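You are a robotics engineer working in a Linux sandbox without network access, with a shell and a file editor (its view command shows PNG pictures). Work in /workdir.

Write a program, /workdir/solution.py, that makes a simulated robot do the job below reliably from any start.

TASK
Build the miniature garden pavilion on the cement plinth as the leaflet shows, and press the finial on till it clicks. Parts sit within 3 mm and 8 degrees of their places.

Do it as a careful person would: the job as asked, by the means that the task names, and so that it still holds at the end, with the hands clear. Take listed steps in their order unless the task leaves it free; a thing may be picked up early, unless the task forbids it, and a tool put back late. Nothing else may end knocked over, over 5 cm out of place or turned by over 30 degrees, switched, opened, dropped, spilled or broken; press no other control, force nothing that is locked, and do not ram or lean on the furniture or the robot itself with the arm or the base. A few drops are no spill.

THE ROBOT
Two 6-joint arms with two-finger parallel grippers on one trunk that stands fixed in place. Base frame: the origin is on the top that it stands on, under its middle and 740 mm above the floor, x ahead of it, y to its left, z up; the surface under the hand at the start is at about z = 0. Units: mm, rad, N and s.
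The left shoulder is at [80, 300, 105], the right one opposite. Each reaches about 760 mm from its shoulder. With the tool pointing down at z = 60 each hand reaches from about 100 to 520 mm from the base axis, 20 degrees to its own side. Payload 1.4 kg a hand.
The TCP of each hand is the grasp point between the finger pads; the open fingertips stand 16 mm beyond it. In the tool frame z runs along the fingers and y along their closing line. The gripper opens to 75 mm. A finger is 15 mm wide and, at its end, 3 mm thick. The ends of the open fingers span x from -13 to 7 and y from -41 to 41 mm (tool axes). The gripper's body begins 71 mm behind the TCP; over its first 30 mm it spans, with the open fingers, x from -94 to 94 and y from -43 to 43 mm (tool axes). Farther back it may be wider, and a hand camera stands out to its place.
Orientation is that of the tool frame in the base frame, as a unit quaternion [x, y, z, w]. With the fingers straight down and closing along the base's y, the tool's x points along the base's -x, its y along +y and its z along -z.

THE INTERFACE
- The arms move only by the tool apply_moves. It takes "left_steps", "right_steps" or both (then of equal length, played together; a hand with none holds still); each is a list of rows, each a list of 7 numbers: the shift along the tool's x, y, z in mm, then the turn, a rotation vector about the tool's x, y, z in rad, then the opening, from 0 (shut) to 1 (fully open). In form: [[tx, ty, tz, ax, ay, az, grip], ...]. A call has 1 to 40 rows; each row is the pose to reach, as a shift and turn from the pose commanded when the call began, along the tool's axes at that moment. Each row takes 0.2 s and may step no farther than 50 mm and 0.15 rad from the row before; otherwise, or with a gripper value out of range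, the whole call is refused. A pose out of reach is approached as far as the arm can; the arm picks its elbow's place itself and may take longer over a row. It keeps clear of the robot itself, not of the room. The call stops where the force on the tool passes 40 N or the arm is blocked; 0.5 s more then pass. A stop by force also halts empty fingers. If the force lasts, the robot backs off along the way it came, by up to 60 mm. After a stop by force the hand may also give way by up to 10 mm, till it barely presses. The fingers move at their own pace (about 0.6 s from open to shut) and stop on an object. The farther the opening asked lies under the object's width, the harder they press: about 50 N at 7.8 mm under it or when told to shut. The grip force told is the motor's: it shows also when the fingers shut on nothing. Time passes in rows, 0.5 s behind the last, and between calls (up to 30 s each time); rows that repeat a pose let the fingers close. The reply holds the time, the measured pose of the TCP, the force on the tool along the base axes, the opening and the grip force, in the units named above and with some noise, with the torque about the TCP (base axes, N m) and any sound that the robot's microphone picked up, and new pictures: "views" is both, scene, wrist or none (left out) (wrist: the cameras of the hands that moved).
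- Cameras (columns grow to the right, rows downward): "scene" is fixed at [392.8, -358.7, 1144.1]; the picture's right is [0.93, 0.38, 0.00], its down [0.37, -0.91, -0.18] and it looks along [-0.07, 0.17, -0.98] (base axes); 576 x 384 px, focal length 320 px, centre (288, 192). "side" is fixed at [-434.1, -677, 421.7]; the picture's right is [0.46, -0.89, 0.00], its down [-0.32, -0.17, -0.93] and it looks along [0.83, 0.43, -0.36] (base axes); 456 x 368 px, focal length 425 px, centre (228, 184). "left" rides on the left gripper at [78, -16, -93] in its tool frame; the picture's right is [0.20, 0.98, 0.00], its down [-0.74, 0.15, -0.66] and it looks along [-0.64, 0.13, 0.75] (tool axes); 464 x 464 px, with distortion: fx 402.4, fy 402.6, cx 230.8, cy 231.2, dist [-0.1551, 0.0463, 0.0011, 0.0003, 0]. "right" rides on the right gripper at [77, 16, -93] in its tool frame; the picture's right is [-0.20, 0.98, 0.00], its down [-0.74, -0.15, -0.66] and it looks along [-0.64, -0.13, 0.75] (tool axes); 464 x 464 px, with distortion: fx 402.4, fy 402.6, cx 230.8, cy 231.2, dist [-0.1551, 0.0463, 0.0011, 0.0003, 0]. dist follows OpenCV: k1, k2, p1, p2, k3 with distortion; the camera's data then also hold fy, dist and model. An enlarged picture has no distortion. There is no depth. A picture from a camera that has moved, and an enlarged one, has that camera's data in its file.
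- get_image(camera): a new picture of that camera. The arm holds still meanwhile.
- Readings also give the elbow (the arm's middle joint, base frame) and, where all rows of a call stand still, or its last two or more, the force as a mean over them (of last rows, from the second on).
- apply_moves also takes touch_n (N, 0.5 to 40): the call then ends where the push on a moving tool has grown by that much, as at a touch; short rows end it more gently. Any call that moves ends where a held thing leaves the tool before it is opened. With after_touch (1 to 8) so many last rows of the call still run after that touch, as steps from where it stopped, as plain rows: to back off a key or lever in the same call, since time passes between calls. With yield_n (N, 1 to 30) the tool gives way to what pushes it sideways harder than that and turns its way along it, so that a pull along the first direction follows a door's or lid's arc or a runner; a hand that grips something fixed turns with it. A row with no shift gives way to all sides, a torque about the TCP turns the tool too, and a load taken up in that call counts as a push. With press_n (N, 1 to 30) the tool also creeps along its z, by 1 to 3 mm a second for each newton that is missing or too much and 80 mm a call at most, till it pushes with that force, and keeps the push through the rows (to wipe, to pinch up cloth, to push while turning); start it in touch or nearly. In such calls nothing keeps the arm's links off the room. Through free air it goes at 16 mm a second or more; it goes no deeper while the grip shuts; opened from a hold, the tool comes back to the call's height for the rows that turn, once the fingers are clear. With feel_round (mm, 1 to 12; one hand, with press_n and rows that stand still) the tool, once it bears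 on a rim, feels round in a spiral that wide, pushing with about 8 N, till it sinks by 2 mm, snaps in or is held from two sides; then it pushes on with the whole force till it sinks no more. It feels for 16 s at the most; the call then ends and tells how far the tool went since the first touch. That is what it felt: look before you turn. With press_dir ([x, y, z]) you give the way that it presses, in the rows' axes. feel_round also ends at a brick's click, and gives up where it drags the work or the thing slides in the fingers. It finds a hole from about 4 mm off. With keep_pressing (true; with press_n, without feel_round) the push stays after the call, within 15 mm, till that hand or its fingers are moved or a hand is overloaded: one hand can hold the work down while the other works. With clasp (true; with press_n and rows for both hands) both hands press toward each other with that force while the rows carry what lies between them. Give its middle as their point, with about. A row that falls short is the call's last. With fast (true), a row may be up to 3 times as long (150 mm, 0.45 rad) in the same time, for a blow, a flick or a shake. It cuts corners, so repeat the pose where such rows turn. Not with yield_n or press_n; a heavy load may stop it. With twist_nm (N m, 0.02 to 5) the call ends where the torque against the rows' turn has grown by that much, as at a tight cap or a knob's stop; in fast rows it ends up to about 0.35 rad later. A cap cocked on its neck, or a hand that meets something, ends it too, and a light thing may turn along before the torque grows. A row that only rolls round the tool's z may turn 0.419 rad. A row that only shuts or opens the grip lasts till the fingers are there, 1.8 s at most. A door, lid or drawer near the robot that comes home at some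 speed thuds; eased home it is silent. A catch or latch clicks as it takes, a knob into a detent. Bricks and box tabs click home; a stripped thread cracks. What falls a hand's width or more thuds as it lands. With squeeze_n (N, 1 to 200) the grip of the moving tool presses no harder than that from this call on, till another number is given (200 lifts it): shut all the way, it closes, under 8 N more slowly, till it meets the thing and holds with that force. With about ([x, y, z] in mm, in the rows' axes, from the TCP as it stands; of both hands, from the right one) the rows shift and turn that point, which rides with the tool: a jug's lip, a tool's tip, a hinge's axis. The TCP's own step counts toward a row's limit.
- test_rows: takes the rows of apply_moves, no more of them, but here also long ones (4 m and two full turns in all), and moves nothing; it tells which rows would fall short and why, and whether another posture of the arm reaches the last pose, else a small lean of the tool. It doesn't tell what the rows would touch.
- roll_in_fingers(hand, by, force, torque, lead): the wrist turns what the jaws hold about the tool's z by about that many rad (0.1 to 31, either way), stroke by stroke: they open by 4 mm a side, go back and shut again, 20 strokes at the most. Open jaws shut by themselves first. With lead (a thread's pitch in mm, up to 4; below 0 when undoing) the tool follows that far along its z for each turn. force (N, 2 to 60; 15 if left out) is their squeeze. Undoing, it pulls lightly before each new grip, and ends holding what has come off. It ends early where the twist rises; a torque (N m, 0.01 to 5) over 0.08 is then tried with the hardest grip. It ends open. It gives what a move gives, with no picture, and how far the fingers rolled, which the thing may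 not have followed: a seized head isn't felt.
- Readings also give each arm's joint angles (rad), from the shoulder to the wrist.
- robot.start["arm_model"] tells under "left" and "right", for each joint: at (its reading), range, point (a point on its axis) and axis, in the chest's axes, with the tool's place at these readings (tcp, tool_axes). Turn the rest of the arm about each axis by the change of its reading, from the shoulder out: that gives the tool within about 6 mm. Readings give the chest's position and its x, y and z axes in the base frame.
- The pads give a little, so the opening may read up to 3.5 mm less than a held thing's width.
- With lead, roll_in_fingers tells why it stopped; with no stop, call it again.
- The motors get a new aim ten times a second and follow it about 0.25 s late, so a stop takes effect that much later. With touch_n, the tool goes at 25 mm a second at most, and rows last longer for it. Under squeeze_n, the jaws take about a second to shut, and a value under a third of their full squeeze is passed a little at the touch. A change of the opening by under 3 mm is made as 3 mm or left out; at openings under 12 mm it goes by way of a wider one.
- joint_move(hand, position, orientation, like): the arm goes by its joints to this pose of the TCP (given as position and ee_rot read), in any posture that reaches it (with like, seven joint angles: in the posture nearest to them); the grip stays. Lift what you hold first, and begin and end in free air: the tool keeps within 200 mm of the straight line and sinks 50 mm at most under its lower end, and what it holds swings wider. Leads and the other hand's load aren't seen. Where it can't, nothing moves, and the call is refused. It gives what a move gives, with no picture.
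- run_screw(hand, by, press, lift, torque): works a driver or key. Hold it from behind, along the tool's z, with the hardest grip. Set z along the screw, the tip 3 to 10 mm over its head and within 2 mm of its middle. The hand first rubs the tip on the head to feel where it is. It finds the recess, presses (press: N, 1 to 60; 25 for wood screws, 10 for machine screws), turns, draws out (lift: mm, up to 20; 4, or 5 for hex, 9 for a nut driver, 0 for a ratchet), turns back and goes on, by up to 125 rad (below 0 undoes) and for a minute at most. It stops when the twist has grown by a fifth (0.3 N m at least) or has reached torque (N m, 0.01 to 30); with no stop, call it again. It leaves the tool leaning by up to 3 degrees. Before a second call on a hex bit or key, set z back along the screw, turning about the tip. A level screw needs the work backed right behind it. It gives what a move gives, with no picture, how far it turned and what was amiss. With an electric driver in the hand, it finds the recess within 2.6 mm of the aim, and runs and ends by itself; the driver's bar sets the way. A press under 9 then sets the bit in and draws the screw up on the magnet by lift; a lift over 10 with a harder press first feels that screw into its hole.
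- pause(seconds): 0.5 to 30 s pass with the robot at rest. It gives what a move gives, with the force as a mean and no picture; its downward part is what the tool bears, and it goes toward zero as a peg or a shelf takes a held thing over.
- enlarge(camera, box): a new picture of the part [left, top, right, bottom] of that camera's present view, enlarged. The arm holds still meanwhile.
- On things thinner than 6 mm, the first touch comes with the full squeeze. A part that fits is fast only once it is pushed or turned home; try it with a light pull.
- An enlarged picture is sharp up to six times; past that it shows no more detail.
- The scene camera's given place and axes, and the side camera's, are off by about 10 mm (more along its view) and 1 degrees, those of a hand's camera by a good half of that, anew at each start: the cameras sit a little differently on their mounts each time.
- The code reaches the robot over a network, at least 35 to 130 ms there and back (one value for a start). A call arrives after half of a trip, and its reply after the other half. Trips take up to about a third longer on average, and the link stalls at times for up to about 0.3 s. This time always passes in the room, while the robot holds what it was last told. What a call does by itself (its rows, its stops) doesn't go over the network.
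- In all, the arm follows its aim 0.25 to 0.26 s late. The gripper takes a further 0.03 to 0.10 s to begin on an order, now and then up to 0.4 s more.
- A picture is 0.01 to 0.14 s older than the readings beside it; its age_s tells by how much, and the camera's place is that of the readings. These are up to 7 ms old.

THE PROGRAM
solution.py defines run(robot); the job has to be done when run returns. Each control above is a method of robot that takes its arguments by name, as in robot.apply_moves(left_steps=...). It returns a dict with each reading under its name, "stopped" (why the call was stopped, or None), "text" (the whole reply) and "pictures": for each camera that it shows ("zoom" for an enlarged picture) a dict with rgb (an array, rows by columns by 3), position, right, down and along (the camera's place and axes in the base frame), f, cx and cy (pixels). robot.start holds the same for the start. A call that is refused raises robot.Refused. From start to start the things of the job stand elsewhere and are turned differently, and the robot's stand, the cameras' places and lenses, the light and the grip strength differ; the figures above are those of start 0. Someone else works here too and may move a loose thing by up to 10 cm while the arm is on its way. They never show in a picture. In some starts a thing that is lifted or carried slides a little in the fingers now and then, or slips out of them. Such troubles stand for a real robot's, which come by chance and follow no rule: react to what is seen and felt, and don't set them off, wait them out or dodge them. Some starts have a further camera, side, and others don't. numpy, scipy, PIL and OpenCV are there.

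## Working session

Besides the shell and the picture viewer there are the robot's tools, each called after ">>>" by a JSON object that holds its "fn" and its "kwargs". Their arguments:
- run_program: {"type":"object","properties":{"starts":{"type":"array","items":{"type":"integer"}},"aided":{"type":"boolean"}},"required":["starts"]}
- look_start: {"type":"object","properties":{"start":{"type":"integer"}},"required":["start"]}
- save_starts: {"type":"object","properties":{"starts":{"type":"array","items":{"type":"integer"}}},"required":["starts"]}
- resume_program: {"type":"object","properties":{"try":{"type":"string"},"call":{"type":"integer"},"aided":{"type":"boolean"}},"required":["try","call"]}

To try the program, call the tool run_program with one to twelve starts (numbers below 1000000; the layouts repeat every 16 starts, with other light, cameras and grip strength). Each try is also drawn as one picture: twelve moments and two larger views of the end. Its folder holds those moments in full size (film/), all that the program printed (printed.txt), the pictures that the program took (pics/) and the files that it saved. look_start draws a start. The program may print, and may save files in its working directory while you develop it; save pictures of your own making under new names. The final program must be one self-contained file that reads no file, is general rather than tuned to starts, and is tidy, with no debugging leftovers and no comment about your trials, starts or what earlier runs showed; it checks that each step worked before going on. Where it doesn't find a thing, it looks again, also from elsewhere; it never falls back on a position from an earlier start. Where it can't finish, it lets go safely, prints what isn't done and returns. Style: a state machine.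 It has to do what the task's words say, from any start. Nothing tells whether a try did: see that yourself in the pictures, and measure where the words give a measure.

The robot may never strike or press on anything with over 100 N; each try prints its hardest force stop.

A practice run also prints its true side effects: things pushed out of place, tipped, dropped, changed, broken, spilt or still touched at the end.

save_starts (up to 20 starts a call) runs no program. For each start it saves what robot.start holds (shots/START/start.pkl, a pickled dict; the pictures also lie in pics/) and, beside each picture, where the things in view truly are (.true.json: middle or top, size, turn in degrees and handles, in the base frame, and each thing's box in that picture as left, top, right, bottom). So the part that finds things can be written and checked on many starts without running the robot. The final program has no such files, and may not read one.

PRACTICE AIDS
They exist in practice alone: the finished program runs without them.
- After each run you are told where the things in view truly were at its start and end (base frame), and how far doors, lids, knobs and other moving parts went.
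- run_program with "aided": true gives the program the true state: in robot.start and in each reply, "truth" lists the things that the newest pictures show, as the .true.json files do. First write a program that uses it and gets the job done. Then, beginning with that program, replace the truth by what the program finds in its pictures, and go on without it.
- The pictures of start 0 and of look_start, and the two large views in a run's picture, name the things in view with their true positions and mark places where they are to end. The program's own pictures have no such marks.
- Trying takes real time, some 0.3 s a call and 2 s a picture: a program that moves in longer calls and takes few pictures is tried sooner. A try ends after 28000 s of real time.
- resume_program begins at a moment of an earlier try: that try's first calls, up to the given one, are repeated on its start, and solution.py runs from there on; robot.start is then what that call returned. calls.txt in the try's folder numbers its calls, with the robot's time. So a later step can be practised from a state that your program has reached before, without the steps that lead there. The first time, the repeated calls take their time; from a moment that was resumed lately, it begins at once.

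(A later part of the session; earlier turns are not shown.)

```bash
cd /workdir && cat src/45_arm* src/50_room*
```

```text
# ----------------------------------------------------------------------------
# Driving an arm whose joints are soft, stick, and stand off their readings.
# ----------------------------------------------------------------------------

class Trouble(Exception):
    """A step did not go as it should."""


class Joints(Frame):
    """The tool's pose as the joints give it. What is learnt is how far each joint stands from its reading:
    by a fixed angle, by its give under load, and by its backlash."""
    USUAL = np.array([[0, 0, 0, 0, 0, 0], [0, 0.04, 0.04, 0.4, 0.4, 0.4], [-0.12, -0.06, -0.06, -0.06, -0.06, -0.06]]) * DEG
    DOUBT = np.array([[1, 1.5, 1.5, 2, 2, 2], [0, 0.05, 0.05, 0.25, 0.25, 0.25], [0.12, 0.08, 0.08, 0.1, 0.1, 0.1]]) * DEG

    def __init__(self, belief, parent, chain):
        super().__init__(belief, parent, np.eye(4), np.diag(self.DOUBT.ravel() ** 2))
        self.chain, self.terms = chain, self.USUAL
        self.read(*np.zeros((3, 6)))

    def read(self, q, drive, push):
        """drive: which way each motor pulls, from -1 to 1; push: its torque beyond weight and friction, in N m."""
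        self.q, self.push, self.causes = q, push, np.array([np.ones(6), self.chain.weight(q) - push, drive])
        self.change(np.zeros(self.terms.size))

    def change(self, by):
        self.terms = self.terms + by.reshape(self.terms.shape)
        self.offsets = (self.terms * self.causes).sum(0)
        self.local = self.chain.forward(self.q + self.offsets)

    def own_rates(self):
        J = adjoint(pose(self.local[:3, :3].T)) @ self.chain.jacobian(self.q + self.offsets)
        return np.hstack([J * cause for cause in self.causes])


class Arm:
    HOME = np.array([0, -56, 140, -52, 90, 0]) * DEG
    FRICTION = np.array([0.35, 0.85, 1.2, 0.8, 0.7, 0.5]) * DEG
    STIFFNESS = np.array([100, 85, 85, 15, 15, 15]) * 1000.0
    SLACK = spread(0.5, 0.12)

    def __init__(self, robot, belief, side):
        self.robot, self.side, self.camera_side = robot, side, 1 if side == "right" else -1
        self.chain = Chain(robot.start, side)
        about_base = adjoint(pose(p=self.chain.base))
        self.stand = Frame(belief, None, np.eye(4), about_base @ spread((1, 1, 2), (0.9, 0.9, 0.3)) @ about_base.T)
        self.joints = Joints(belief, self.stand, self.chain)
        self.hand = Frame(belief, self.joints, np.eye(4), spread(2, 0.5))
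        self.tool = Frame(belief, self.hand, np.eye(4), self.SLACK)
        self.aim, self.opening, self.held = np.array(robot.start[side + "_joint angles"])[JOINTS], FULL_GAP, None
        self.skew, self.heard = np.zeros(3), ""
        self.note(robot.start)
        self.lag = {1: self.FRICTION.copy(), -1: -self.FRICTION}
        self.told_mount = inverse(self.chain.forward(self.q)) @ told_pose(robot.start["pictures"][side])
        self.camera = Frame(belief, self.tool, self.told_mount, spread((2.5, 3.5, 7), 0.3))

    @property
    def q(self):
        return self.joints.q

    def read(self, T):
        """Takes a new reading of the tool's pose; what was known of its slack fades as the joints move."""
        q = self.chain.solve(T)
        lag = self.aim - q
        push = np.sign(lag) * np.maximum(np.abs(lag) - 1.4 * self.FRICTION, 0) * self.STIFFNESS / 1000
        moved = np.abs(q - self.q).max() / DEG + 10 * np.abs(push - self.joints.push).max()
        self.tool.fade(np.exp(-moved / 50 - 0.15 * min(moved, 1)), self.SLACK)
        self.joints.read(q, np.clip(lag / self.FRICTION, -1, 1), push)

    def note(self, reply):
        self.reply, self.gap = reply, reply[self.side + "_finger_gap"]
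        self.heard += str(reply.get("heard") or "")
        by_joints = self.chain.forward(np.array(reply[self.side + "_joint angles"])[JOINTS])[:3, :3]
        told = Rotation.from_quat(reply[self.side + "_ee_rot"]).as_matrix()
        self.read(pose(nearest_rotation(by_joints + told), reply[self.side + "_position"] + self.skew))

    def solve(self, T):
        """The joint readings at which the tool truly has the pose T."""
        return self.chain.solve(inverse(self.stand.T) @ T @ inverse(self.hand.local @ self.tool.local)) - self.joints.offsets

    def tool_at(self, q):
        return self.stand.T @ self.chain.forward(q + self.joints.offsets) @ (self.hand.local @ self.tool.local)

    def bones(self, q):
        return carry(self.stand.T, self.chain.bones(q + self.joints.offsets))

    def balls(self, q):
        """Points that fill the arm and its hand, to within 45 mm."""
        hand = np.array([(x, y, z) for x, z in ((0, -10), (-60, -65), (0, -75)) for y in (-40, 40)] + [(75, 0, -100)])
        return np.concatenate([self.bones(q), carry(self.tool_at(q), hand)], -2)

    def covers(self):
        """(shape, pose) of the hand and the arm, as they hide things from the other hand's camera."""
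        return [(gripper_shape(round(self.gap)), self.tool.T), (Balls(np.vstack([self.bones(self.q), self.camera.T[:3, 3]]), 40), np.eye(4))]

    def picture(self, point=None, radius=np.inf):
        """A view from the hand's camera, of a ball or of all that it sees; enlarging takes the distortion out.
        The camera's place tells the tool's pose best, and skew keeps the other readings in line with it."""
        seen = Z if point is None else carry(inverse(self.camera.T), point)
        reply = self.robot.enlarge(camera=self.side, box=box_around(self.robot.start["pictures"][self.side], seen, radius))
        picture, self.heard = reply["pictures"]["zoom"], self.heard + str(reply.get("heard") or "")
        T = told_pose(picture) @ inverse(self.told_mount)
        self.skew = self.skew + 0.5 * np.clip((T - self.chain.forward(self.q))[:3, 3], -1, 1)
        self.read(T)
        return View(picture, self.camera)

    def play(self, aims):
        """Sends joint aims, one a row; returns why the robot stopped, or None."""
        aims = np.vstack([self.aim, aims])
        tools, rows = self.chain.forward(aims), []
        for k in range(1, len(aims)):
            step = gap(tools[k - 1], tools[k])
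            rows += list(np.linspace(aims[k - 1], aims[k], int(max(length(step[:3]) / 45, length(step[3:]) / 0.135)) + 2)[1:])
        for first in range(0, len(rows), 40):
            batch, origin = np.array(rows[first:first + 40]), self.chain.forward(self.aim)
            steps = [[*gap(origin, T).tolist(), self.opening / FULL_GAP] for T in self.chain.forward(batch)]
            reply = self.robot.apply_moves(**{self.side + "_steps": steps})
            self.aim = np.array(reply[self.side + "_joint angles"])[JOINTS] if reply["stopped"] else batch[-1]
            self.note(reply)
            if reply["stopped"]:
                return reply["stopped"]

    def move(self, path, pace=40.0, rest=2):
        """Follows a joint path at pace mm a row, aiming ahead of each joint by as much as it is known to lag."""
        path = np.vstack([self.q, path])
        steps = np.maximum(np.linalg.norm(np.diff(self.chain.forward(path)[:, :3, 3], axis=0), axis=1),
                           np.abs(np.diff(path, axis=0)).max(1) * 400)
        marks = np.r_[0, np.cumsum(steps + 1e-6)]
        at = np.linspace(0, marks[-1], int(marks[-1] / pace) + 2)
        path = np.stack([np.interp(at, marks, joint) for joint in path.T], 1)
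        aims, ways, run = [], np.zeros(6), np.zeros(6)
        for before, q in zip(path, path[1:]):
            now = np.where(np.abs(q - before) > 0.04 * DEG, np.sign(q - before), ways)
            ways, run = now, np.where(now == ways, run, 0) + np.abs(q - before)
            aims.append(q + (self.lag[1] * (1 + ways) + self.lag[-1] * (1 - ways)) / 2)
        stopped = self.play(aims + aims[-1:] * rest)
        if stopped:
            raise Trouble(f"the {self.side} arm was stopped: {stopped}")
        for way, lag in self.lag.items() if rest else ():
            moved = (ways == way) & (run > 0.6 * DEG)
            lag += 0.4 * moved * np.clip(self.aim - self.q - lag, -0.8 * DEG, 0.8 * DEG)

    def run_up(self, goal):
        """Comes to a posture with all joints from the same side each time, so that their lag repeats."""
        J = self.chain.jacobian(goal)[:3]
        backs = np.array([(a, -1.3, b, c, d, 1) for a in (-0.7, 0.7) for b in (-1, 1) for c in (-1, 1) for d in (-1, 1)]) * DEG
        shifts = backs @ J.T
        back = backs[(np.linalg.norm(shifts[:, :2], axis=1) + 3 * np.maximum(7 - shifts[:, 2], 0)).argmin()]
        self.move([goal + back], 6, 0)
        self.move([goal], 3, 4)

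    def jump(self, q):
        """Goes to a posture by the robot's own means, which also sets its aim for certain."""
        T = self.chain.forward(q)
        self.note(self.robot.joint_move(hand=self.side, position=T[:3, 3].tolist(), like=np.insert(q, 2, 0).tolist(),
                                        orientation=Rotation.from_matrix(T[:3, :3]).as_quat().tolist()))
        self.aim = q

    def anchor(self):
        """In free air: sets the robot's aim anew if it may have come apart from the one that is kept here."""
        if (np.abs(self.aim - self.q) > self.FRICTION + 2.2 * DEG).any():
            self.jump(self.q)
            self.lag = {1: self.FRICTION.copy(), -1: -self.FRICTION}

    def lean(self, point, force):
        """How far the aim has to lie beyond the joints for the tool to put this force on a point."""
        return force @ self.chain.jacobian(self.q + self.joints.offsets, point)[:3] / self.STIFFNESS

    def strive(self, goal):
        """One step toward a posture against a load: the aim moves on by most of what is missing."""
        return self.play(self.aim + 0.8 * (goal - self.q) * np.array([[1 / 3], [2 / 3], [1], [1]]))

    def relax(self):
        """Aims at where the arm is, so that it neither pushes nor moves when the fingers open."""
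        while (np.abs(self.aim - self.q) > self.FRICTION + 3 * DEG).any() and not self.play([(self.aim + self.q) / 2] * 3):
            pass
        self.play([self.q + (self.lag[1] + self.lag[-1]) / 2] * 2)

    def grip(self, opening):
        self.opening = opening
        self.play([self.aim] * 3)


# ----------------------------------------------------------------------------
# Planning: a height map of what stands on the table, and ways that keep clear of it.
# ----------------------------------------------------------------------------

class Room:
    """bodies: (shape, pose) pairs; bounds: the part of the room that the arms keep to; spheres: the other arm."""
    CELL, ORIGIN, SIZE = 2.0, np.array([-400.0, -1000.0]), (660, 1000)
    MARGINS = np.array([2, 6, 12, 20, 32, 46, 52, 60, 70])
    FLOOR, LINK = -1.0, 5
    COSTS = np.array([np.inf, 3.0, 1.0, 0.25, 0.0])

    def __init__(self, bodies, bounds, spheres):
        self.spheres = spheres
        self.top = np.full(self.SIZE, 900.0, np.float32)
        low, high = self.cells(np.array(bounds))
        self.top[low[0]:high[0], low[1]:high[1]] = self.FLOOR
        for shape, T in bodies:
            for corners, faces in zip(shape.solids, shape.faces):
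                self.paint(carry(T, corners), faces @ inverse(T))
        maps, grown, steps = [], self.top, 0
        for margin in self.MARGINS:
            while steps * self.CELL < margin:
                grown = cv2.dilate(grown, cv2.getStructuringElement((cv2.MORPH_RECT, cv2.MORPH_CROSS, cv2.MORPH_CROSS)[steps % 3], (3, 3)))
                steps += 1
            maps.append(grown + (0.75 * margin - 0.5))
        self.maps = np.array(maps, np.float32)

    def cells(self, points):
        return np.clip(((points[..., :2] - self.ORIGIN) / self.CELL + 0.5).astype(int), 0, np.array(self.SIZE) - 1)

    def paint(self, corners, faces):
        low, high = self.cells(corners.min(0)), self.cells(corners.max(0)) + 1
        grid = np.stack(np.mgrid[low[0]:high[0], low[1]:high[1]], -1) * self.CELL + self.ORIGIN
        slope = np.where(np.abs(faces[:, 2]) < 1e-3, 1e-3, faces[:, 2])
        z = -(grid @ faces[:, :2].T + faces[:, 3] - 0.05) / slope
        top, bottom = z[..., slope > 0].min(-1), z[..., slope < 0].max(-1)
        patch = self.top[low[0]:high[0], low[1]:high[1]]
        np.maximum(patch, np.where(top >= bottom, top, self.FLOOR), out=patch)

    def freedom(self, points, grades):
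        """For each set of points: 0 if one is closer than its margin, up to 4 if all keep three margins more."""
        cells = self.cells(points)
        cells = cells[..., 0] * self.SIZE[1] + cells[..., 1] + grades * self.top.size
        return sum((points[..., 2] > self.maps.take(cells + k * self.top.size)).all(-1).astype(int) for k in range(4))

    def cost(self, arm, q, opening, load=None):
        """What each posture costs for coming near things, the other arm or the arm itself."""
        points, grades = gripper_cloud(round(opening), arm.camera_side)
        if load is not None:
            points, grades = np.vstack([points, load]), np.r_[grades, np.zeros(len(load), int)]
        points, bones = carry(arm.tool_at(q), points), arm.bones(q)
        freedom = np.minimum(self.freedom(points, grades), self.freedom(bones[..., 3:, :], self.LINK))
        coarse = np.concatenate([points[..., 5::12, :], points[..., grades > 0, :][..., -32::3, :]], -2)
        own = np.linalg.norm(coarse[..., None, :] - bones[..., None, :9, :], axis=-1).min((-1, -2)) - 50
        other = np.linalg.norm(np.concatenate([coarse, bones], -2)[..., None, :] - self.spheres, axis=-1).min((-1, -2)) - 105
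        clearance = np.min([own, other, arm.chain.outreach(q) - 40], 0)
        return self.COSTS[np.minimum(freedom, np.clip(clearance // 8 + 1, 0, 4).astype(int))]


def rising(arm, tools, straight):
    """Joint paths away from tool poses: straight up, then by the shoulder alone, which is always in reach."""
    column = arm.solve(shifted(tools[..., None, :, :], Z * np.linspace(0, straight, int(straight / 14) + 2)[:, None]))
    lever = np.linalg.norm(tools[..., :2, 3] - arm.chain.base[:2], axis=-1)
    swing = np.array([10, 22, 36, 52]) / np.maximum(lever[..., None], 250)
    return np.concatenate([column, column[..., -1:, :] - swing[..., None] * np.eye(6)[SHOULDER]], -2)


def approach_costs(arm, room, tools, straight, opening):
    """What it costs to bring the tool down to each of these poses, and away again."""
    paths = rising(arm, tools, straight)
    costs = arm.chain.strain(paths).max(-1)
    for pick in slice(0, 1), slice(1, None):
        open_ = np.isfinite(costs)
        if open_.any():
            costs[open_] += room.cost(arm, paths[open_][:, pick], opening).mean(-1)
    return costs


def route(arm, room, goal, load=None):
    """A joint path through free air from where the arm is to goal, or None."""
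    def through(*stops):
        stops = [arm.q, *stops, goal]
        legs = [np.linspace(a, b, int(np.abs(b - a).max() / (1.6 * DEG)) + 2)[1:] for a, b in zip(stops, stops[1:])]
        path = np.vstack(legs)
        costs = room.cost(arm, path, arm.opening, load)
        leaving = np.logical_and.accumulate(~np.isfinite(costs)) & (np.arange(len(path)) < 4)
        return np.where(leaving, 10, costs).sum() + 0.03 * len(path), path

    def raised(q, degrees):
        return np.clip(q - np.eye(6)[SHOULDER] * degrees * DEG, *(arm.chain.limits + [0.08, -0.08]).T)

    tries = [through()]
    for first, last in (5, 5), (12, 12), (22, 22), (35, 35), (10, 35), (35, 10), (55, 55):
        if min(cost for cost, _ in tries) > 0.03 * len(tries[0][1]) + 1.2:
            tries.append(through(raised(arm.q, first), raised(goal, last)))
    random = np.random.default_rng(0)
    if not np.isfinite(min(cost for cost, _ in tries)):
        tries.append(through(raised(arm.q, 10), np.r_[arm.q[0], arm.HOME[1:]], np.r_[goal[0], arm.HOME[1:]], raised(goal, 10)))
    for _ in range(60):
        if not np.isfinite(min(cost for cost, _ in tries)):
            middle = raised((arm.q + goal + arm.HOME) / 3 + random.normal(size=6) * 0.4, 0)
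            tries.append(through(raised(arm.q, random.uniform(0, 30)), middle, raised(goal, random.uniform(0, 30))))
    cost, path = min(tries, key=lambda each: each[0])
    return path if np.isfinite(cost) else None


def viewpoints(arm, room, point, nearest, farthest, count, least_tilt=-25):
    """Postures, as unlike each other as may be, in which the hand's camera looks at a point from well clear of things."""
    random, mount = np.random.default_rng(int(arm.reply["t"])), arm.camera.local
    bearing = np.arctan2(*(point - arm.chain.base)[1::-1])
    R = tool_axes(bearing + random.uniform(-60, 60, 300) * DEG, random.uniform(least_tilt, 42, 300) * DEG)
    tools = pose(R, point - R @ mount[:3, 3] - R @ mount[:3, 2] * random.uniform(nearest, farthest, (300, 1)))
    costs = approach_costs(arm, room, shifted(tools, -Z * 40), 0, FULL_GAP) + arm.chain.strain(arm.solve(tools))
    postures = arm.solve(tools[np.argsort(costs)[:min(np.isfinite(costs).sum(), 8 * count)]])
    chosen = list(postures[:1])
    while 0 < len(chosen) < count:
        chosen.append(postures[np.linalg.norm(postures[:, None] - chosen, axis=2).min(1).argmax()])
    return chosen


class Grasp:
    """A pinch at (x, y, z) across a width, with the hand's heading and tilt in degrees, on a part that
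    stands upright or lies in one of its other ways. T: the tool's pose in the part's frame."""

    def __init__(self, kind, tilt, x, y, z, heading, width, cost, lying=0):
        R = tool_axes(heading * DEG, tilt * DEG)
        self.T = (inverse(kind.rests[lying]) if lying else np.eye(4)) @ pose(R, np.array([x, y, z]) - R @ PAD)
        self.tilt, self.width, self.cost = tilt, width, cost + (min(abs(tilt - 12), 60) / 40) ** 2 + 3 * (tilt < -40)


@lru_cache(maxsize=None)
def grasps_of(kind):
    return np.array([Grasp(kind, tilt, *hold) for hold in kind.holds for tilt in range(-120, 121, 10)])


def grasp_costs(arm, room, kind, T, grasps, straight, play):
    """For each of these grasps on a part at T: the cost of its best way in, and the tool's pose for that."""
    tools = kind.equals(T) @ np.array([grasp.T for grasp in grasps]).reshape(-1, 1, 4, 4)
    widths, costs = np.array([grasp.width for grasp in grasps]), np.full(tools.shape[:2], np.inf)
    for width in set(widths):
        some = (widths == width)[:, None] & (tools[..., 2, 2] < 0.3) & (np.abs(tools[..., 2, 1]) < 0.2)
        costs[some] = approach_costs(arm, room, tools[some], straight, min(width + play, FULL_GAP))
    return costs.min(1), tools[np.arange(len(tools)), costs.argmin(1)]
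```

```bash
cd /workdir && cat src/60_world* src/70_plan*
```

```text
# ----------------------------------------------------------------------------
# The things on the table: keeping track of them, and finding them anew.
# ----------------------------------------------------------------------------

def level_grid(low, high, cell, z):
    return np.stack(np.meshgrid(np.arange(low[0], high[0], cell), np.arange(low[1], high[1], cell), z, indexing="ij"), -1)[:, :, 0]


def on_top(T, shift, degrees, play=0.1):
    """The covariance of a pose T that is unsure along the top, and by play against it."""
    return in_axes(T[:3, :3], spread((shift, shift, play), (play, play, degrees)))


def about_pads(T, covariance):
    """A covariance given at the finger pads along the tool's axes, for a thing with the pose T in the tool."""
    A = adjoint(inverse(T) @ pose(p=PAD))
    return A @ covariance @ A.T


class World:
    REACH = np.array([(-100.0, -900.0), (900.0, 900.0)])
    MAST = Shape().block(circle(40, n=12), 0, 900).block(circle(62, n=12), 0, 45)
    ARM_BASE = Shape().block(square(90, -20), 0, 110).block(rectangle(80, 210, -35), 0, 12)

    def __init__(self, robot):
        self.robot, self.belief = robot, Belief()
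        self.arms = [Arm(robot, self.belief, side) for side in ("left", "right")]
        self.scene = Frame(self.belief, None, told_pose(robot.start["pictures"]["scene"]), spread((7, 7, 13), 0.8))
        self.leaflet, self.plinth, self.rack = [Thing(self.belief, kind) for kind in (LEAFLET, PLINTH, RACK)]
        self.parts = [Thing(self.belief, place.kind) for step in LEAFLET_STEPS for place in step]
        self.things = [self.leaflet, self.plinth, self.rack] + sorted(self.parts, key=lambda part: -part.shape.radius)
        self.fixtures = [(self.MAST, np.eye(4))] + [(self.ARM_BASE, flat_pose(*arm.chain.base[:2])) for arm in self.arms]
        self.overview, self.loaded = None, False

    def held(self, thing):
        return any(arm.held is thing for arm in self.arms)

    def top(self):
        """The corners of the table top, as far as it shows or things stand on it."""
        if self.overview is None:
            return self.REACH
        grid = level_grid(*self.REACH, 10, 0)
        blue = cv2.morphologyEx(self.overview.at(self.overview.mask(TOP), grid), cv2.MORPH_OPEN, np.ones((7, 7))) > 0.5
        points = np.vstack([grid[blue], *(carry(thing.T, thing.shape.corners) for thing in self.things if thing.known)])
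        return np.array([points.min(0)[:2], points.max(0)[:2]])

    def other(self, arm):
        return next(each for each in self.arms if each is not arm)

    def room(self, arm, without=(), extra=(), now=False):
        """What this arm has to keep clear of, with the other one where it now is, or at home."""
        bodies = [(thing.shape, thing.T) for thing in self.things if thing.known and not self.held(thing) and thing not in without]
        other, ((_, right), (far, left)) = self.other(arm), self.top()
        spheres = other.balls(other.q if now else other.HOME)
        if now and other.held:
            spheres = np.vstack([spheres, carry(other.held.T, other.held.shape.skin[:15])])
        return Room(self.fixtures + bodies + list(extra), [(-380, right - 60), (far, left + 150)], spheres)

    def side_view(self, arm, things):
        """A posture in which the other hand's camera sees these things well, and from another side than this arm's."""
        idle, point = self.other(arm), things[-1].middle
        covers = [(thing.shape, thing.T) for thing in self.things if thing.known] + arm.covers()

        def merit(q):
            eye = (idle.tool_at(q) @ idle.camera.local)[:3, 3]
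            shown = 0
            for thing in things:
                points = carry(thing.T, thing.shape.skin[::3])
                hidden = [shape.hides(carry(inverse(T), points), carry(inverse(T), eye)) for shape, T in covers]
                shown += np.sqrt(1 - np.any(hidden, 0).mean()) * (1 if thing is things[-1] else 1 / (len(things) - 1))
            return 6 * shown - length(eye - point) / 300 - (unit(eye - point) @ unit(arm.camera.T[:3, 3] - point)) ** 2

        return max(viewpoints(idle, self.room(idle, now=True), point, 300, 700, 16, 5), key=merit, default=None)

    def seat(self, place):
        """A place's pose in the room, going by where the parts that hold it there have come to stand."""
        holders = [part for part in self.parts if part.place and part.kind is place.on
                   and length((part.place.T - place.T)[:2, 3]) < 75]
        if not holders:
            return self.plinth.T @ place.T
        marks = [(0, 0, 90)] if place.on is POST else at_height(CORNERS, place.T[2, 3] - holders[0].place.T[2, 3])
        ideal = np.vstack([carry(part.place.T, marks) for part in holders])
        real = np.vstack([carry(part.local, marks) for part in holders])
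        a, b = [(points - points.mean(0))[:, :2] @ [1, 1j] for points in (ideal, real)]
        fitted = flat_pose(*real.mean(0), np.angle(b @ a.conj())) @ flat_pose(*-ideal.mean(0))
        return self.plinth.T @ fitted @ place.T

    def sight(self, thing, view, covered=True):
        """The thing as it is expected in the view, with all that may hide it."""
        back, beside, before = inverse(view.camera.T), [], []
        for other in self.things * covered:
            in_line = Balls(other.middle[None], other.shape.radius).hides(thing.middle[None], view.camera.T[:3, 3], thing.shape.radius)
            if other is thing or not other.known or not in_line[0]:
                continue
            if self.held(thing) or self.held(other):
                before.append((other.shape, back @ other.T, 0.5))
            else:
                beside.append((other.shape, inverse(thing.T) @ other.T, -0.12))
        for arm in self.arms:
            if view.camera is arm.camera:
                before.append((gripper_shape(round(arm.gap)), back @ arm.tool.T, 0.8))
            elif view.camera is self.scene:
                before.append((Balls(arm.balls(arm.q), 45), back, 0))
            elif thing is arm.held:
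                beside += [(shape, inverse(thing.T) @ T, 1) for shape, T in arm.covers()]
            else:
                before += [(shape, back @ T, 2) for shape, T in arm.covers()]
        return Sight(view, thing.shape, back @ thing.T, thing.covariance(view.camera), beside, before)

    def take_in(self, frame, sight):
        noise = 0.08 + 0.22 * length(sight.T[:3, 3]) / min(sight.view.f, 900) + 4 * (frame is self.leaflet)
        floor = spread(noise, max(noise / sight.shape.radius / DEG, 0.06))
        ray = 0.25 * (sight.shape.middle - inverse(sight.T)[:3, 3]) / sight.shape.radius
        floor[:3, :3] += np.outer(ray, ray)
        self.belief.learn(frame, sight.view.camera, sight.T, sight.information, sight.pull, floor)

    def play_of(self, thing):
        """How far a thing may have been disturbed since it was last seen."""
        if self.held(thing):
            return about_pads(thing.local, spread((4, 0.4, 4), (1.5, 7, 1.5)))
        return on_top(thing.T, 8, 5) if thing.parent is None else spread((1, 1, 2.5), 2.5)

    def observe(self, thing, view):
        """Learns from the view. True: the thing is there; False: it is not; None: the view can't tell."""
        sight = self.sight(thing, view)
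        if sight.sample() < 14:
            return None
        in_sight, play = sight.shares(thing.kind.colour)[0], self.play_of(thing)
        if sight.search().merit < 0.8:
            wide = Sight(view, thing.shape, sight.expected, sight.covariance + play, sight.beside, sight.before).search()
            if wide.merit > max(sight.merit + 0.12, 0.55) and wide.is_of(thing.kind.colour):
                thing.loosen(play)
                sight = wide
        if sight.is_of(thing.kind.colour):
            self.take_in(thing, sight)
            return True
        return False if in_sight > 0.25 else None

    def observe_fingers(self, arm, view):
        """Learns how the camera sits on the hand."""
        sight = Sight(view, gripper_shape(round(arm.gap, 1)), inverse(arm.camera.local), arm.tool.covariance(arm.camera))
        if sight.search().merit > 0.5:
            self.take_in(arm.tool, sight)

    def spots(self, kind, view):
        """Where the view shows a patch of this kind's colour and size that nothing else accounts for."""
        mask, back = view.mask(kind.colour).copy(), inverse(view.camera.T)
        taken = [carry(thing.T, thing.shape.corners) for thing in self.things
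                 if thing.known and (thing is self.leaflet or thing.kind.colour.is_like(kind.colour))]
        taken += [carry(T, solid) for shape, T in self.fixtures for solid in shape.solids]
        disc = at_height(circle(42, n=12), 0) @ back[:3, :3]
        taken += [ball + disc for arm in self.arms if view.camera is not arm.camera for ball in arm.balls(arm.q)]
        for corners in taken:
            if (carry(back, corners)[:, 2] > 10).all():
                outline = cv2.convexHull(view.project(carry(back, corners)).astype(np.int32))
                cv2.polylines(cv2.fillConvexPoly(mask, outline, 0), [outline], True, 0, 4)
        cell = max(kind.shape.radius / 8, 2.5)
        grid = level_grid(*(self.top() + (0 if kind is LEAFLET else [[25], [-25]])), cell, min(kind.shape.middle[2], 15))
        level, size = view.at(mask, grid), kind.shape.radius / cell
        score = np.subtract(*(cv2.GaussianBlur(level, (0, 0), size * k, borderType=cv2.BORDER_CONSTANT) for k in (0.65, 1.2)))
        peaks = (score == cv2.dilate(score, np.ones((int(size) + 2,) * 2))) & (score > max(0.015, 0.2 * score.max()))
        return grid[peaks][np.argsort(-score[peaks])[:6]]

    def close_up(self, view, point, radius):
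        """A sharper view of something that shows too small in the scene camera's."""
        seen = carry(inverse(view.camera.T), point)
        if view.camera is not self.scene or radius * view.f / seen[2] > 40:
            return view
        box = box_around(self.robot.start["pictures"]["scene"], seen, 0)
        return View(self.robot.enlarge(camera="scene", box=box)["pictures"]["zoom"], self.scene)

    def find(self, thing, whole, rests):
        """Searches all of a view for a thing that lies in one of these ways."""
        kind, tried = thing.kind, []
        self.lose(thing)
        last, last_yaw = (thing.parent, thing.local, thing.covariance(thing.parent)), yaw_of(thing.T)
        for spot in self.spots(kind, whole) if rests else ():
            view, guesses = self.close_up(whole, spot, kind.shape.radius), []
            for rest in rests:
                for yaw in kind.yaws(rest, last_yaw):
                    T = flat_pose(*spot[:2], 0, yaw) @ rest
                    thing.reset(None, T, on_top(T, 2 + kind.shape.radius / 5, 6))
                    guesses += self.sight(thing, view, False).guesses(1)
            for _, T in sorted(guesses, key=lambda each: -each[0])[:5]:
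                thing.reset(None, view.camera.T @ T, on_top(view.camera.T @ T, 2 + kind.shape.radius / 40, 5, 1))
                sight = self.sight(thing, view).search(1, 12)
                in_sight, coloured = sight.shares(kind.colour)
                doubt = min(1, len(sight.points) / 25, in_sight / 0.5, coloured / 0.4, sight.apartness(kind.colour) / 0.5)
                tried.append((sight.merit * doubt, sight))
            if any(merit > 0.75 for merit, _ in tried):
                break
        merit, sight = max(tried, key=lambda each: each[0], default=(0, None))
        if merit > 0.5:
            self.lay(thing, whole.camera.T @ sight.T, 100, 30)
            self.take_in(thing, sight)
        else:
            thing.reset(*last)
        return thing.known

    def lay(self, thing, T, shift, degrees):
        """Takes a thing to lie on the top, in the way that is nearest to T."""
        T, rest = max(((equal, rest) for equal in thing.kind.equals(T) for rest in thing.kind.rests), key=lambda pair: pair[0][2, :3] @ pair[1][2, :3])
        T = flat_pose(*carry(T, thing.shape.middle)[:2], 0, yaw_of(T @ inverse(rest))) @ rest
        thing.reset(None, T, on_top(T, shift, degrees, 0.1 if lean_of(rest) < 0.1 else 0.7))
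        thing.known, thing.sunk = True, 0

    def lose(self, thing):
        thing.known, thing.place = False, None

    def review(self, view):
        """Checks all that lies loose. The plinth and the holder, which may be covered, count as moved only if they show elsewhere."""
        for thing in self.things:
            if thing.known and thing.parent is None and self.observe(thing, view) is False:
                self.lose(thing)
                if thing in (self.plinth, self.rack):
                    self.find(thing, view, thing.kind.rests)
                    thing.known = True

    def find_missing(self, view):
        """Searches a view for all that is missing, first in the slot that it was last seen in; returns whether everything is known then."""
        for thing in self.things:
            if not thing.known and thing.parent is not None:
                thing.known = bool(self.observe(thing, view))
            if not thing.known and (self.loaded or thing.kind not in (POST, SCREEN, RAILING)):
                rests = thing.kind.rests[::-1] if thing.kind is FINIAL else thing.kind.rests
                if (self.find(thing, view, rests[:1]) or self.loaded and self.find(thing, view, rests[1:])) and thing is self.rack and not self.loaded:
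                    self.load_rack(view)
        return all(thing.known for thing in self.things)

    def load_rack(self, view):
        """Takes the posts and panels to stand in the holder, which is turned the way that shows them."""
        def redness(T):
            return sum(view.at(view.mask(RED), carry(T @ slot.T, POST.shape.skin)).mean() for slot in RACK_SLOTS if slot.kind is POST)

        T = max(RACK.equals(self.rack.T), key=redness)
        self.rack.reset(None, T, on_top(T, 20, 3))
        self.observe(self.rack, view)
        for slot in RACK_SLOTS:
            part = next(part for part in self.parts if part.kind is slot.kind and not part.known)
            part.reset(self.rack, slot.T, spread((0.6, 0.6, 0.3), (0.6, 0.6, 1.5)))
            part.known, part.sunk = True, slot.depth
        self.loaded = True

    def scene_view(self):
        """The scene camera's picture, enlarged piece by piece where it shows the table."""
        whole = self.robot.get_image(camera="scene")["pictures"]["scene"]
        view, tiles = View(whole, self.scene), []
        pixels = view.project(carry(inverse(self.scene.T), level_grid(*self.top(), 20, 30))).reshape(-1, 2)
        step = view.size // 3
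        for corner in np.unique(pixels[view.contains(pixels)] // step, axis=0) * step:
            box = np.r_[np.maximum(corner - 3, 0), np.minimum(corner + step + 3, view.size)]
            tiles.append(self.robot.enlarge(camera="scene", box=box.astype(int).tolist())["pictures"]["zoom"])
        return View(mosaic(whole, tiles, 3), self.scene)


# ----------------------------------------------------------------------------
# Choosing the hand and the grasp that take a part to its place.
# ----------------------------------------------------------------------------

PICK_PLAY, PUT_PLAY = 22, 11


class Errand:
    """One pick and one put. pick: the tool's pose in the part's frame; put: the part's pose at the end.
    place: None for a stop on the table top. drop: how far the part is left to slide down by itself."""

    def __init__(self, cost, arm, part, grasp, pick, put, place=None, drop=0.0):
        self.cost, self.arm, self.part, self.grasp, self.place, self.drop = cost, arm, part, grasp, place, drop
        self.pick, self.put, self.attempts = inverse(part.T) @ pick, put @ inverse(grasp.T), 0


def pick_costs(world, arm, part):
    """For each grasp: what it costs to take the part by it, and the tool's pose for that."""
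    grasps = grasps_of(part.kind)
    if world.held(part):
        costs = np.where((grasps == nearest_grasp(part)) & (arm.held is part), 4.0, np.inf)
        return costs, np.array([part.T @ grasp.T for grasp in grasps])
    costs, tools = grasp_costs(arm, world.room(arm), part.kind, part.T, grasps, part.sunk + 4, PICK_PLAY)
    return costs + [grasp.cost for grasp in grasps], tools


def nearest_grasp(part):
    """The grasp that is most like the way in which a held part sits in the fingers."""
    pads = pose(p=PAD)
    return min(grasps_of(part.kind), key=lambda grasp: length(gap(pads, part.local @ grasp.T @ pads) * [1, 1, 1, 40, 40, 40]))


def put_costs(world, arm, place, built=()):
    """For each grasp: what it costs to put a part in this place, the tool's pose there and the drop that is left."""
    options = []
    for drop in (0, 15, 30, 45, 60) if place.depth > 50 else (0, 4) if place.depth > 10 else (0,):
        T = shifted(world.seat(place), Z * drop)
        room = world.room(arm, extra=[(place.kind.shape, T)] + [(other.kind.shape, world.seat(other)) for other in built])
        costs, tools = grasp_costs(arm, room, place.kind, T, grasps_of(place.kind), place.depth + 5 - drop, PUT_PLAY)
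        options.append((costs + drop / 20 + 0.3 * (drop > 0), tools, np.full(len(costs), drop)))
    best = np.argmin([costs for costs, _, _ in options], 0)
    return [np.array(each)[best, np.arange(len(best))] for each in zip(*options)]


def hardest_first(world, places):
    """The place that would be hardest to reach once the others are filled."""
    def cost(place):
        others = [other for other in places if other is not place]
        return min(np.min(put_costs(world, arm, place, others)[0] + [grasp.cost for grasp in grasps_of(place.kind)]) for arm in world.arms)

    return max(places, key=cost) if len(places) > 1 else places[0]


def plan(world, place, parts, shunned):
    """The best errand that brings one of these parts to the place, or at least nearer to it; None if there is none."""
    grasps = grasps_of(place.kind)
    puts = {arm: put_costs(world, arm, place) for arm in world.arms}
    picks = {(arm, part): pick_costs(world, arm, part) for arm in world.arms for part in parts}
    errands = []
    for (arm, part), (costs, tools) in picks.items():
        dislike = [sum(3 / (1 + abs(grasp.tilt - other.tilt) / 10) for hand, other in shunned if hand is arm) for grasp in grasps]
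        costs += np.array(dislike) * (2 if world.held(part) else 1)
        k = np.argmin(costs + puts[arm][0])
        errands.append(Errand(costs[k] + puts[arm][0][k], arm, part, grasps[k], tools[k], puts[arm][1][k], place, puts[arm][2][k]))
    best = min(errands, key=lambda errand: errand.cost)
    if best.cost > 13:
        part = min(parts, key=lambda part: min(picks[arm, part][0].min() for arm in world.arms))
        errands += stopovers(world, part, {arm: picks[arm, part] for arm in world.arms}, puts)
    return min((errand for errand in errands if np.isfinite(errand.cost)), key=lambda errand: errand.cost, default=None)


def stopovers(world, part, picks, puts):
    """Errands that set a part down on the top where it can be taken anew, by either hand, as puts need it."""
    kind, grasps, random = part.kind, grasps_of(part.kind), np.random.default_rng(0)
    rooms = {arm: world.room(arm, without=[part]) for arm in world.arms}
    ring = at_height(np.vstack([circle(kind.shape.radius * k + 15) for k in (0, 0.5, 1)]), 6)

    def best_grasp(T, costs, play):
        options = []
        for arm in world.arms:
            some = [k for k in np.argsort(costs[arm])[:12] if np.isfinite(costs[arm][k])]
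            there, tools = grasp_costs(arm, rooms[arm], kind, T, grasps[some], 4, play)
            options += [(costs[arm][k] + cost, arm, k, tool) for k, cost, tool in zip(some, there, tools)]
        return min(options, key=lambda option: option[0], default=(np.inf,))

    errands, onward_costs = [], {arm: puts[arm][0] + [grasp.cost for grasp in grasps] for arm in puts}
    for spot in random.uniform(*(world.top() + [[130], [-130]]), (500, 2)):
        rest = kind.rests[random.integers(len(kind.rests)) * (lean_of(part.T) > 0.5)]
        T = flat_pose(*spot, 0, random.uniform(0, 2 * np.pi)) @ rest
        if len(errands) < 25 and rooms[world.arms[0]].freedom(ring + [*spot, 0], 0):
            onward = best_grasp(T, onward_costs, PICK_PLAY)[0] if puts else 0
            cost, *way = best_grasp(T, {arm: picks[arm][0] for arm in world.arms}, PUT_PLAY) if np.isfinite(onward) else (np.inf,)
            if np.isfinite(cost):
                arm, k, tool = way
                errands.append(Errand(cost + onward + 2 + 8 * (kind in (SCREEN, RAILING)), arm, part, grasps[k], picks[arm][1][k], tool))
    return errands
```

```bash
cd /workdir && cat src/75_pull*; sed -n 1,250p src/80_job.py
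```

```text
# ----------------------------------------------------------------------------
# A panel that stands square across the arm's reach, and far, can't be put in.
# Then the plinth is drawn a little nearer and turned, by its empty sockets.
# ----------------------------------------------------------------------------

PLINTH_MIDDLE = flat_pose(0, -15)
MOST_SHIFT, MOST_TURN = 42.0, 26 * DEG
SLIDING_RADIUS, PULL_PLAY = 95.0, 5.0


def panel_costs(world, middles):
    """What the hardest panel would cost with the plinth's middle at each of these poses, once the posts stand in it."""
    plinth, here, costs = world.plinth, world.plinth.local, []
    used = [part for part in world.parts if part.known and part.kind is POST]
    posts, panels = LEAFLET_STEPS[2], LEAFLET_STEPS[3] + LEAFLET_STEPS[4]
    for part in used:
        part.known = False
    picks = {(arm, kind): np.min([pick_costs(world, arm, part)[0] for part in world.parts if part.kind is kind], 0)
             for arm in world.arms for kind in (SCREEN, RAILING)}
    for middle in middles:
        plinth.local = middle @ inverse(PLINTH_MIDDLE)
        costs.append(max(min(np.min(picks[arm, place.kind] + put_costs(world, arm, place, posts)[0]) for arm in world.arms) for place in panels))
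    plinth.local = here
    for part in used:
        part.known = True
    return np.array(costs)


def plinth_fits(room, middles):
    """Whether the plinth is clear of other things with its middle at each of these poses."""
    corners = rectangle(164, 194)
    outline = at_height(np.linspace(corners, np.roll(corners, 1, 0), 20).reshape(-1, 2), 6)
    return room.freedom(carry(middles, outline), 1) > 0


def better_stand(world):
    """The pose for the plinth's middle, close to the present one, at which the panels are easiest to put in."""
    here, room = world.plinth.T @ PLINTH_MIDDLE, world.room(world.arms[0], without=[world.plinth])
    inward = unit(min((arm.chain.base - here[:3, 3] for arm in world.arms), key=length) * [1, 1, 0])
    moves = np.array([(shift, degrees) for shift in (0, 17, 34) for degrees in (-23, -16, 0, 16, 23)])
    middles = shifted(here @ flat_pose(0, 0, 0, moves[:, 1] * DEG), inward * moves[:, :1])
    costs = np.where(plinth_fits(room, middles), panel_costs(world, middles) + np.abs(moves) @ [1 / 25, 1 / 25], np.inf)
    return middles[costs.argmin()] if np.isfinite(costs.min()) else here


def dragged(middles, socket, way, steps=6):
    """The poses that the plinth's middle passes through as a socket, given from that middle, is drawn along a way."""
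    passed = []
    for _ in range(steps):
        arm = (middles[..., :3, :3] @ socket[..., None])[..., 0] * [1, 1, 0]
        angle = np.cross(arm, way / steps)[..., 2] / (SLIDING_RADIUS ** 2 + (arm ** 2).sum(-1))
        middles = pose(spin(Z, angle) @ middles[..., :3, :3], middles[..., :3, 3] + way / steps - angle[..., None] * np.cross(Z, arm))
        passed.append(middles)
    return np.stack(passed, -3)


class Pull:
    """One pull on the plinth with shut fingers. pick: the tool's pose in the plinth's frame, just over the socket."""
    grasp = None

    def __init__(self, arm, part, pick, socket, way):
        self.arm, self.part, self.pick, self.socket, self.way = arm, part, pick, socket, way


def plan_pull(world, origin, goal):
    """The first of the two pulls that bring the plinth's middle nearest to goal without straying far from origin."""
    plinth, pulls = world.plinth, []
    for corner in at_height(CORNERS, TIER + 4):
        R = tool_axes(np.arange(4)[:, None] * np.pi / 2, np.arange(0, 31, 10) * DEG).reshape(-1, 3, 3)
        picks = pose(R, corner - R @ (16 * Z))
        costs = np.array([approach_costs(arm, world.room(arm), plinth.T @ picks, 4, 0) for arm in world.arms]) - 8 * R[:, 2, 2]
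        side, k = np.unravel_index(costs.argmin(), costs.shape)
        arm, ways = world.arms[side], np.vstack([at_height(circle(r, n=16), 0) for r in (12, 24, 36, 50)])
        ends = arm.solve(shifted((plinth.T @ picks[k])[None].repeat(len(ways), 0), ways - 11 * Z))
        free = np.isfinite(costs.min() + arm.chain.strain(ends))
        free[free] = np.isfinite(world.room(arm, without=[plinth]).cost(arm, ends[free], 0))
        pulls += [Pull(arm, plinth, picks[k], corner - PLINTH_MIDDLE[:3, 3], way) for way in ways[free]]
    if not pulls:
        return None

    def apart(A, B):
        return np.linalg.norm(A[..., :2, 3] - B[:2, 3], axis=-1), np.arccos(np.clip(A[..., :3, 0] @ B[:3, 0], -1, 1))

    def miss(middles):
        shift, angle = apart(middles, goal)
        return np.hypot(shift, 200 * angle)

    sockets, ways = np.array([pull.socket for pull in pulls]), np.array([pull.way for pull in pulls])
    first = dragged((plinth.T @ PLINTH_MIDDLE)[None].repeat(len(pulls), 0), sockets, ways)
    second = dragged(first[:, -1:].repeat(len(pulls), 1), sockets, ways, 3)[:, :, -1]
    shift, angle = apart(first[:, -1], origin)
    allowed = plinth_fits(world.room(world.arms[0], without=[plinth]), first).all(1) & (shift < MOST_SHIFT) & (angle < MOST_TURN)
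    scores = np.where(allowed, np.minimum(miss(first[:, -1]), miss(second).min(1) + 4) + 0.3 * miss(first[:, -1]), np.inf)
    return pulls[scores.argmin()] if scores.min() < 1.3 * miss(plinth.T @ PLINTH_MIDDLE) - 10 else None


# ----------------------------------------------------------------------------
# The job, as a state machine: each state is a method that returns the next one.
# ----------------------------------------------------------------------------

class Lost(Trouble):
    """A thing is not where it was believed to be."""


class Job:
    MOST_TRIES = 14
    HOVER, PLUNGE = 3.0, 5.0
    DIP = np.eye(6)[SHOULDER]

    def __init__(self, robot):
        self.robot, self.world = robot, World(robot)
        self.place = self.errand = self.watcher = self.origin = self.stand = None
        self.calibrated, self.shunned, self.tries, self.plinth_set = [], [], 0, False

    def run(self):
        state = self.fold_arms
        while state:
            try:
                state = state()
            except (Trouble, self.robot.Refused) as trouble:
                print(f"{state.__name__}: {trouble}")
                self.tries += 1
                state = self.recover if self.tries < self.MOST_TRIES + 6 else self.report

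    # -- moves and looks that the states share --------------------------------

    def load(self, arm):
        """Points on what an arm holds, in its tool's frame."""
        return arm.held and carry(arm.held.local, np.vstack([arm.held.shape.corners[::3], arm.held.shape.skin[::4]]))

    def go(self, arm, goal):
        """Takes an arm, with what it holds, through free air to a posture."""
        path = route(arm, self.world.room(arm, now=True), goal, self.load(arm)) if np.isfinite(goal).all() else None
        if path is None:
            raise Trouble(f"there is no free way for the {arm.side} arm")
        arm.move(path)
        arm.anchor()

    def send_home(self, arm):
        if np.abs(arm.q - arm.HOME).max() > 4 * DEG:
            self.go(arm, arm.HOME)

    def make_way_for(self, arm):
        self.watcher = None
        self.send_home(self.world.other(arm))

    def fold_away(self):
        """Sends both arms home, the one that only watched first."""
        for arm in sorted(self.world.arms, key=lambda arm: arm is not self.watcher):
            self.send_home(arm)
        self.watcher = None

    def rise(self, arm, straight):
        path = rising(arm, arm.tool.T, straight)
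        path = path[np.isfinite(path).all(1)]
        arm.move(path if len(path) else [arm.q - np.eye(6)[SHOULDER] * 8 * DEG], 9, 0)

    def look(self, arm, *things, **ball):
        """Takes a picture and checks these things in it, after what they stand in. Returns what it says of the last."""
        world = self.world
        self.view = arm.picture(**ball)
        supports = [support for support in (world.rack, world.plinth) if any(thing.parent is support for thing in things)]
        self.seen = {thing: world.observe(thing, self.view) for thing in dict.fromkeys(supports + list(things))}
        return self.seen[things[-1]]

    def open_places(self):
        filled = [part.place for part in self.world.parts]
        return next((left for step in LEAFLET_STEPS if (left := [place for place in step if place not in filled])), [])

    # -- finding things ---------------------------------------------------------

    def fold_arms(self):
        for arm in self.world.arms:
            arm.move([arm.q - np.eye(6)[SHOULDER] * 50 * DEG, arm.HOME])
            arm.jump(arm.HOME)
        self.world.overview = View(self.robot.get_image(camera="scene")["pictures"]["scene"], self.world.scene)
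        return self.survey

    def survey(self):
        """Looks over the table with the scene camera, with the arms out of its way in one posture after another."""
        world = self.world
        grid = level_grid(*(world.top() + [[100, 30], [-50, -30]]), 25, 20).reshape(-1, 3)
        unseen = np.ones(len(grid))
        self.fold_away()
        for _ in range(4):
            hidden = np.zeros(len(grid), bool)
            for arm in world.arms:
                hidden |= self.stand_aside(arm, grid, unseen)
            unseen *= np.where(hidden, 1, 0.05)
            world.overview = world.scene_view()
            world.review(world.overview)
            if world.find_missing(world.overview):
                return self.choose
        return self.sweep

    def stand_aside(self, arm, grid, weights):
        """Moves an arm to where it hides least of the weighted grid from the scene camera; returns what it hides."""
        postures = arm.HOME + np.random.default_rng(0).uniform([-90, -15, -50, -20, 0, 0], [90, 50, 25, 110, 0, 0], (400, 6)) * DEG
        balls = arm.balls(postures)
        fit = (balls[:, 7:, 2] > 250).all(1) & (balls[:, 15:, 2] > 370).all(1) & (balls[..., 1] * -arm.camera_side > 130).all(1)
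        fit &= np.isfinite(arm.chain.strain(postures)) & (self.world.room(arm, now=True).cost(arm, postures, FULL_GAP, self.load(arm)) == 0)
        options = [(Balls(each, 60).hides(grid, self.world.scene.T[:3, 3]), q) for each, q in zip(balls[fit], postures[fit])]
        hidden, q = min(options, key=lambda option: option[0] @ weights, default=(weights < 0, arm.HOME))
        self.go(arm, q)
        return hidden

    def sweep(self):
        """Looks over the table with the hands' cameras for what the scene camera did not show."""
        world = self.world
        for point in level_grid(*(world.top() + [[200, 130], [0, 0]]), 210, 0).reshape(-1, 3):
            arm = min(world.arms, key=lambda arm: length(point - arm.chain.base))
            self.make_way_for(arm)
            for q in viewpoints(arm, world.room(arm), point, 380, 450, 1):
                self.go(arm, q)
                if world.find_missing(arm.picture()):
                    return self.choose
        print("Not found:", ", ".join(thing.kind.name for thing in world.things if not thing.known))
        self.tries += 3
        return self.choose

    def calibrate(self):
        """Learns how the errand's arm stands off its readings, by looking at large things from several sides."""
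        arm, world = self.errand.arm, self.world
        self.make_way_for(arm)
        marks = sorted((thing for thing in world.things[1:5] if thing.known), key=lambda thing: length(thing.middle - arm.chain.base))
        for mark, count, opening in (marks[0], 4, FULL_GAP), (marks[1], 3, 40):
            arm.grip(opening)
            for q in viewpoints(arm, world.room(arm), mark.middle, 250, 350, count):
                self.go(arm, q)
                view = arm.picture()
                world.observe_fingers(arm, view)
                for thing in [mark] + [other for other in marks if other is not mark]:
                    world.observe(thing, view)
        if np.sqrt(np.trace(arm.tool.covariance(marks[0])[:3, :3])) > 4:
            raise Lost(f"the {arm.side} camera does not find the {marks[0].kind.name}")
        self.calibrated.append(arm)
        return self.choose

    # -- setting the plinth ---------------------------------------------------------

    def judge_plinth(self):
        """Plans the next pull, as long as the plinth stands where a panel could not be put in."""
        world, here = self.world, self.world.plinth.T @ PLINTH_MIDDLE
        if self.tries < self.MOST_TRIES - 5 and panel_costs(world, [here])[0] > (14 if self.origin is None else 10.5):
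            if self.origin is None:
                self.origin, self.stand = here, better_stand(world)
            self.errand = plan_pull(world, self.origin, self.stand)
        if self.errand is None:
            self.plinth_set, self.tries = True, 0
            return self.choose
        return self.hook if self.errand.arm in self.calibrated else self.calibrate

    def hook(self):
        """Brings the shut fingers over a socket of the plinth."""
        arm, plinth, pick = self.errand.arm, self.errand.part, self.errand.pick
        self.make_way_for(arm)
        arm.grip(0)
        self.go(arm, rising(arm, plinth.T @ pick, 4)[-1])
        if self.look(arm, plinth) is False:
            raise Lost("the plinth is not where it was")
        arm.move(rising(arm, plinth.T @ pick, 4)[::-1], 8, 3)
        self.line_up()
        return self.pull

    def pull(self):
        """Dips the fingertips into the socket and draws the plinth along."""
        arm, plinth, way = self.errand.arm, self.errand.part, self.errand.way
        arm.move(arm.solve(shifted(plinth.T @ self.errand.pick, -Z * np.array([[4], [7], [10]]))), 3, 3)
        start, far = arm.tool.T, length(way) + PULL_PLAY
        for along in np.minimum(np.arange(6, far + 24, 6), far):
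            if arm.strive(arm.solve(shifted(start, unit(way) * along))):
                break
        arm.relax()
        middle = dragged(plinth.T @ PLINTH_MIDDLE, self.errand.socket, way)[-1]
        self.world.lay(plinth, middle @ inverse(PLINTH_MIDDLE), 3 + length(way) / 5, 2 + length(way) / 10)
        self.rise(arm, 12)
        if not self.look(arm, plinth):
            raise Lost("the plinth is not where it was drawn to")
        return self.choose

    # -- taking a part ----------------------------------------------------------------

    def choose(self):
        """Plans the next errand."""
        world, places = self.world, self.open_places()
        self.errand, self.tries = None, self.tries + 1
        if not places or self.tries > self.MOST_TRIES:
            return self.put_away
        parts = [part for part in world.parts if part.kind in [place.kind for place in places] and part.known and not part.place]
        if not (parts and world.plinth.known and world.loaded):
            return self.survey
        if places[0].kind is POST and not self.plinth_set:
            return self.judge_plinth
        if self.place not in places:
            self.place, self.shunned = hardest_first(world, places), []
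        parts = [part for part in parts if part.kind is self.place.kind]
        parts = [part for part in parts if world.held(part)] or [part for part in parts if part.parent is world.plinth] or parts
        if not parts:
            return self.survey
        self.errand = plan(world, self.place, parts, self.shunned)
        if self.errand is None:
            raise Trouble(f"neither hand can bring the {self.place.kind.name} to its place")
        if self.errand.arm.held:
            return self.bring if self.errand.place else self.set_down
        return self.pick if self.errand.arm in self.calibrated else self.calibrate

    def pick(self):
        """Brings the open hand over the part and makes sure that it is still there."""
        errand, world = self.errand, self.world
        arm, part = errand.arm, errand.part
        self.make_way_for(arm)
        arm.grip(min(errand.grasp.width + PICK_PLAY, FULL_GAP))
        planned = part.T
        self.go(arm, rising(arm, planned @ errand.pick, part.sunk + 4)[-1])
        seen = self.look(arm, part)
        if part.parent is None and (not seen or part.kind in (STEP, FINIAL)):
            seen = world.find(part, self.view, [min(part.kind.rests, key=lambda rest: abs(lean_of(rest) - lean_of(planned)))])
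        if not seen:
            if self.seen.get(part.parent) is not False:
                world.lose(part)
            raise Lost(f"the {part.kind.name} is not where it was")
        found = nearest_equal(part.kind, part.T, planned)
        errand.pick = inverse(part.T) @ found @ errand.pick
        moved = gap(planned @ errand.grasp.T, found @ errand.grasp.T)
        return self.choose if length(moved[:3]) > 12 or length(moved[3:]) > 12 * DEG else self.reach

    def pad_offset(self):
        """How far the pads stand from where they are to pinch the part."""
        errand = self.errand
        return gap(errand.part.T @ errand.pick @ pose(p=PAD), errand.arm.tool.T @ pose(p=PAD))

    def line_up(self):
        """Looks and corrects till the fingers stand where they are to."""
        arm, part = self.errand.arm, self.errand.part
        for attempt in range(8):
            if self.look(arm, part) is False:
                raise Lost(f"the {part.kind.name} is not at the fingers")
            if (np.abs(self.pad_offset()) < np.r_[1.2, 1.4, 1.2, np.ones(3) * DEG] * (1 + attempt / 6)).all():
                return
            arm.run_up(arm.solve(part.T @ self.errand.pick))
        raise Trouble(f"the fingers do not come to the {part.kind.name}")

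    def reach(self):
        """Lowers the open fingers around the part."""
```

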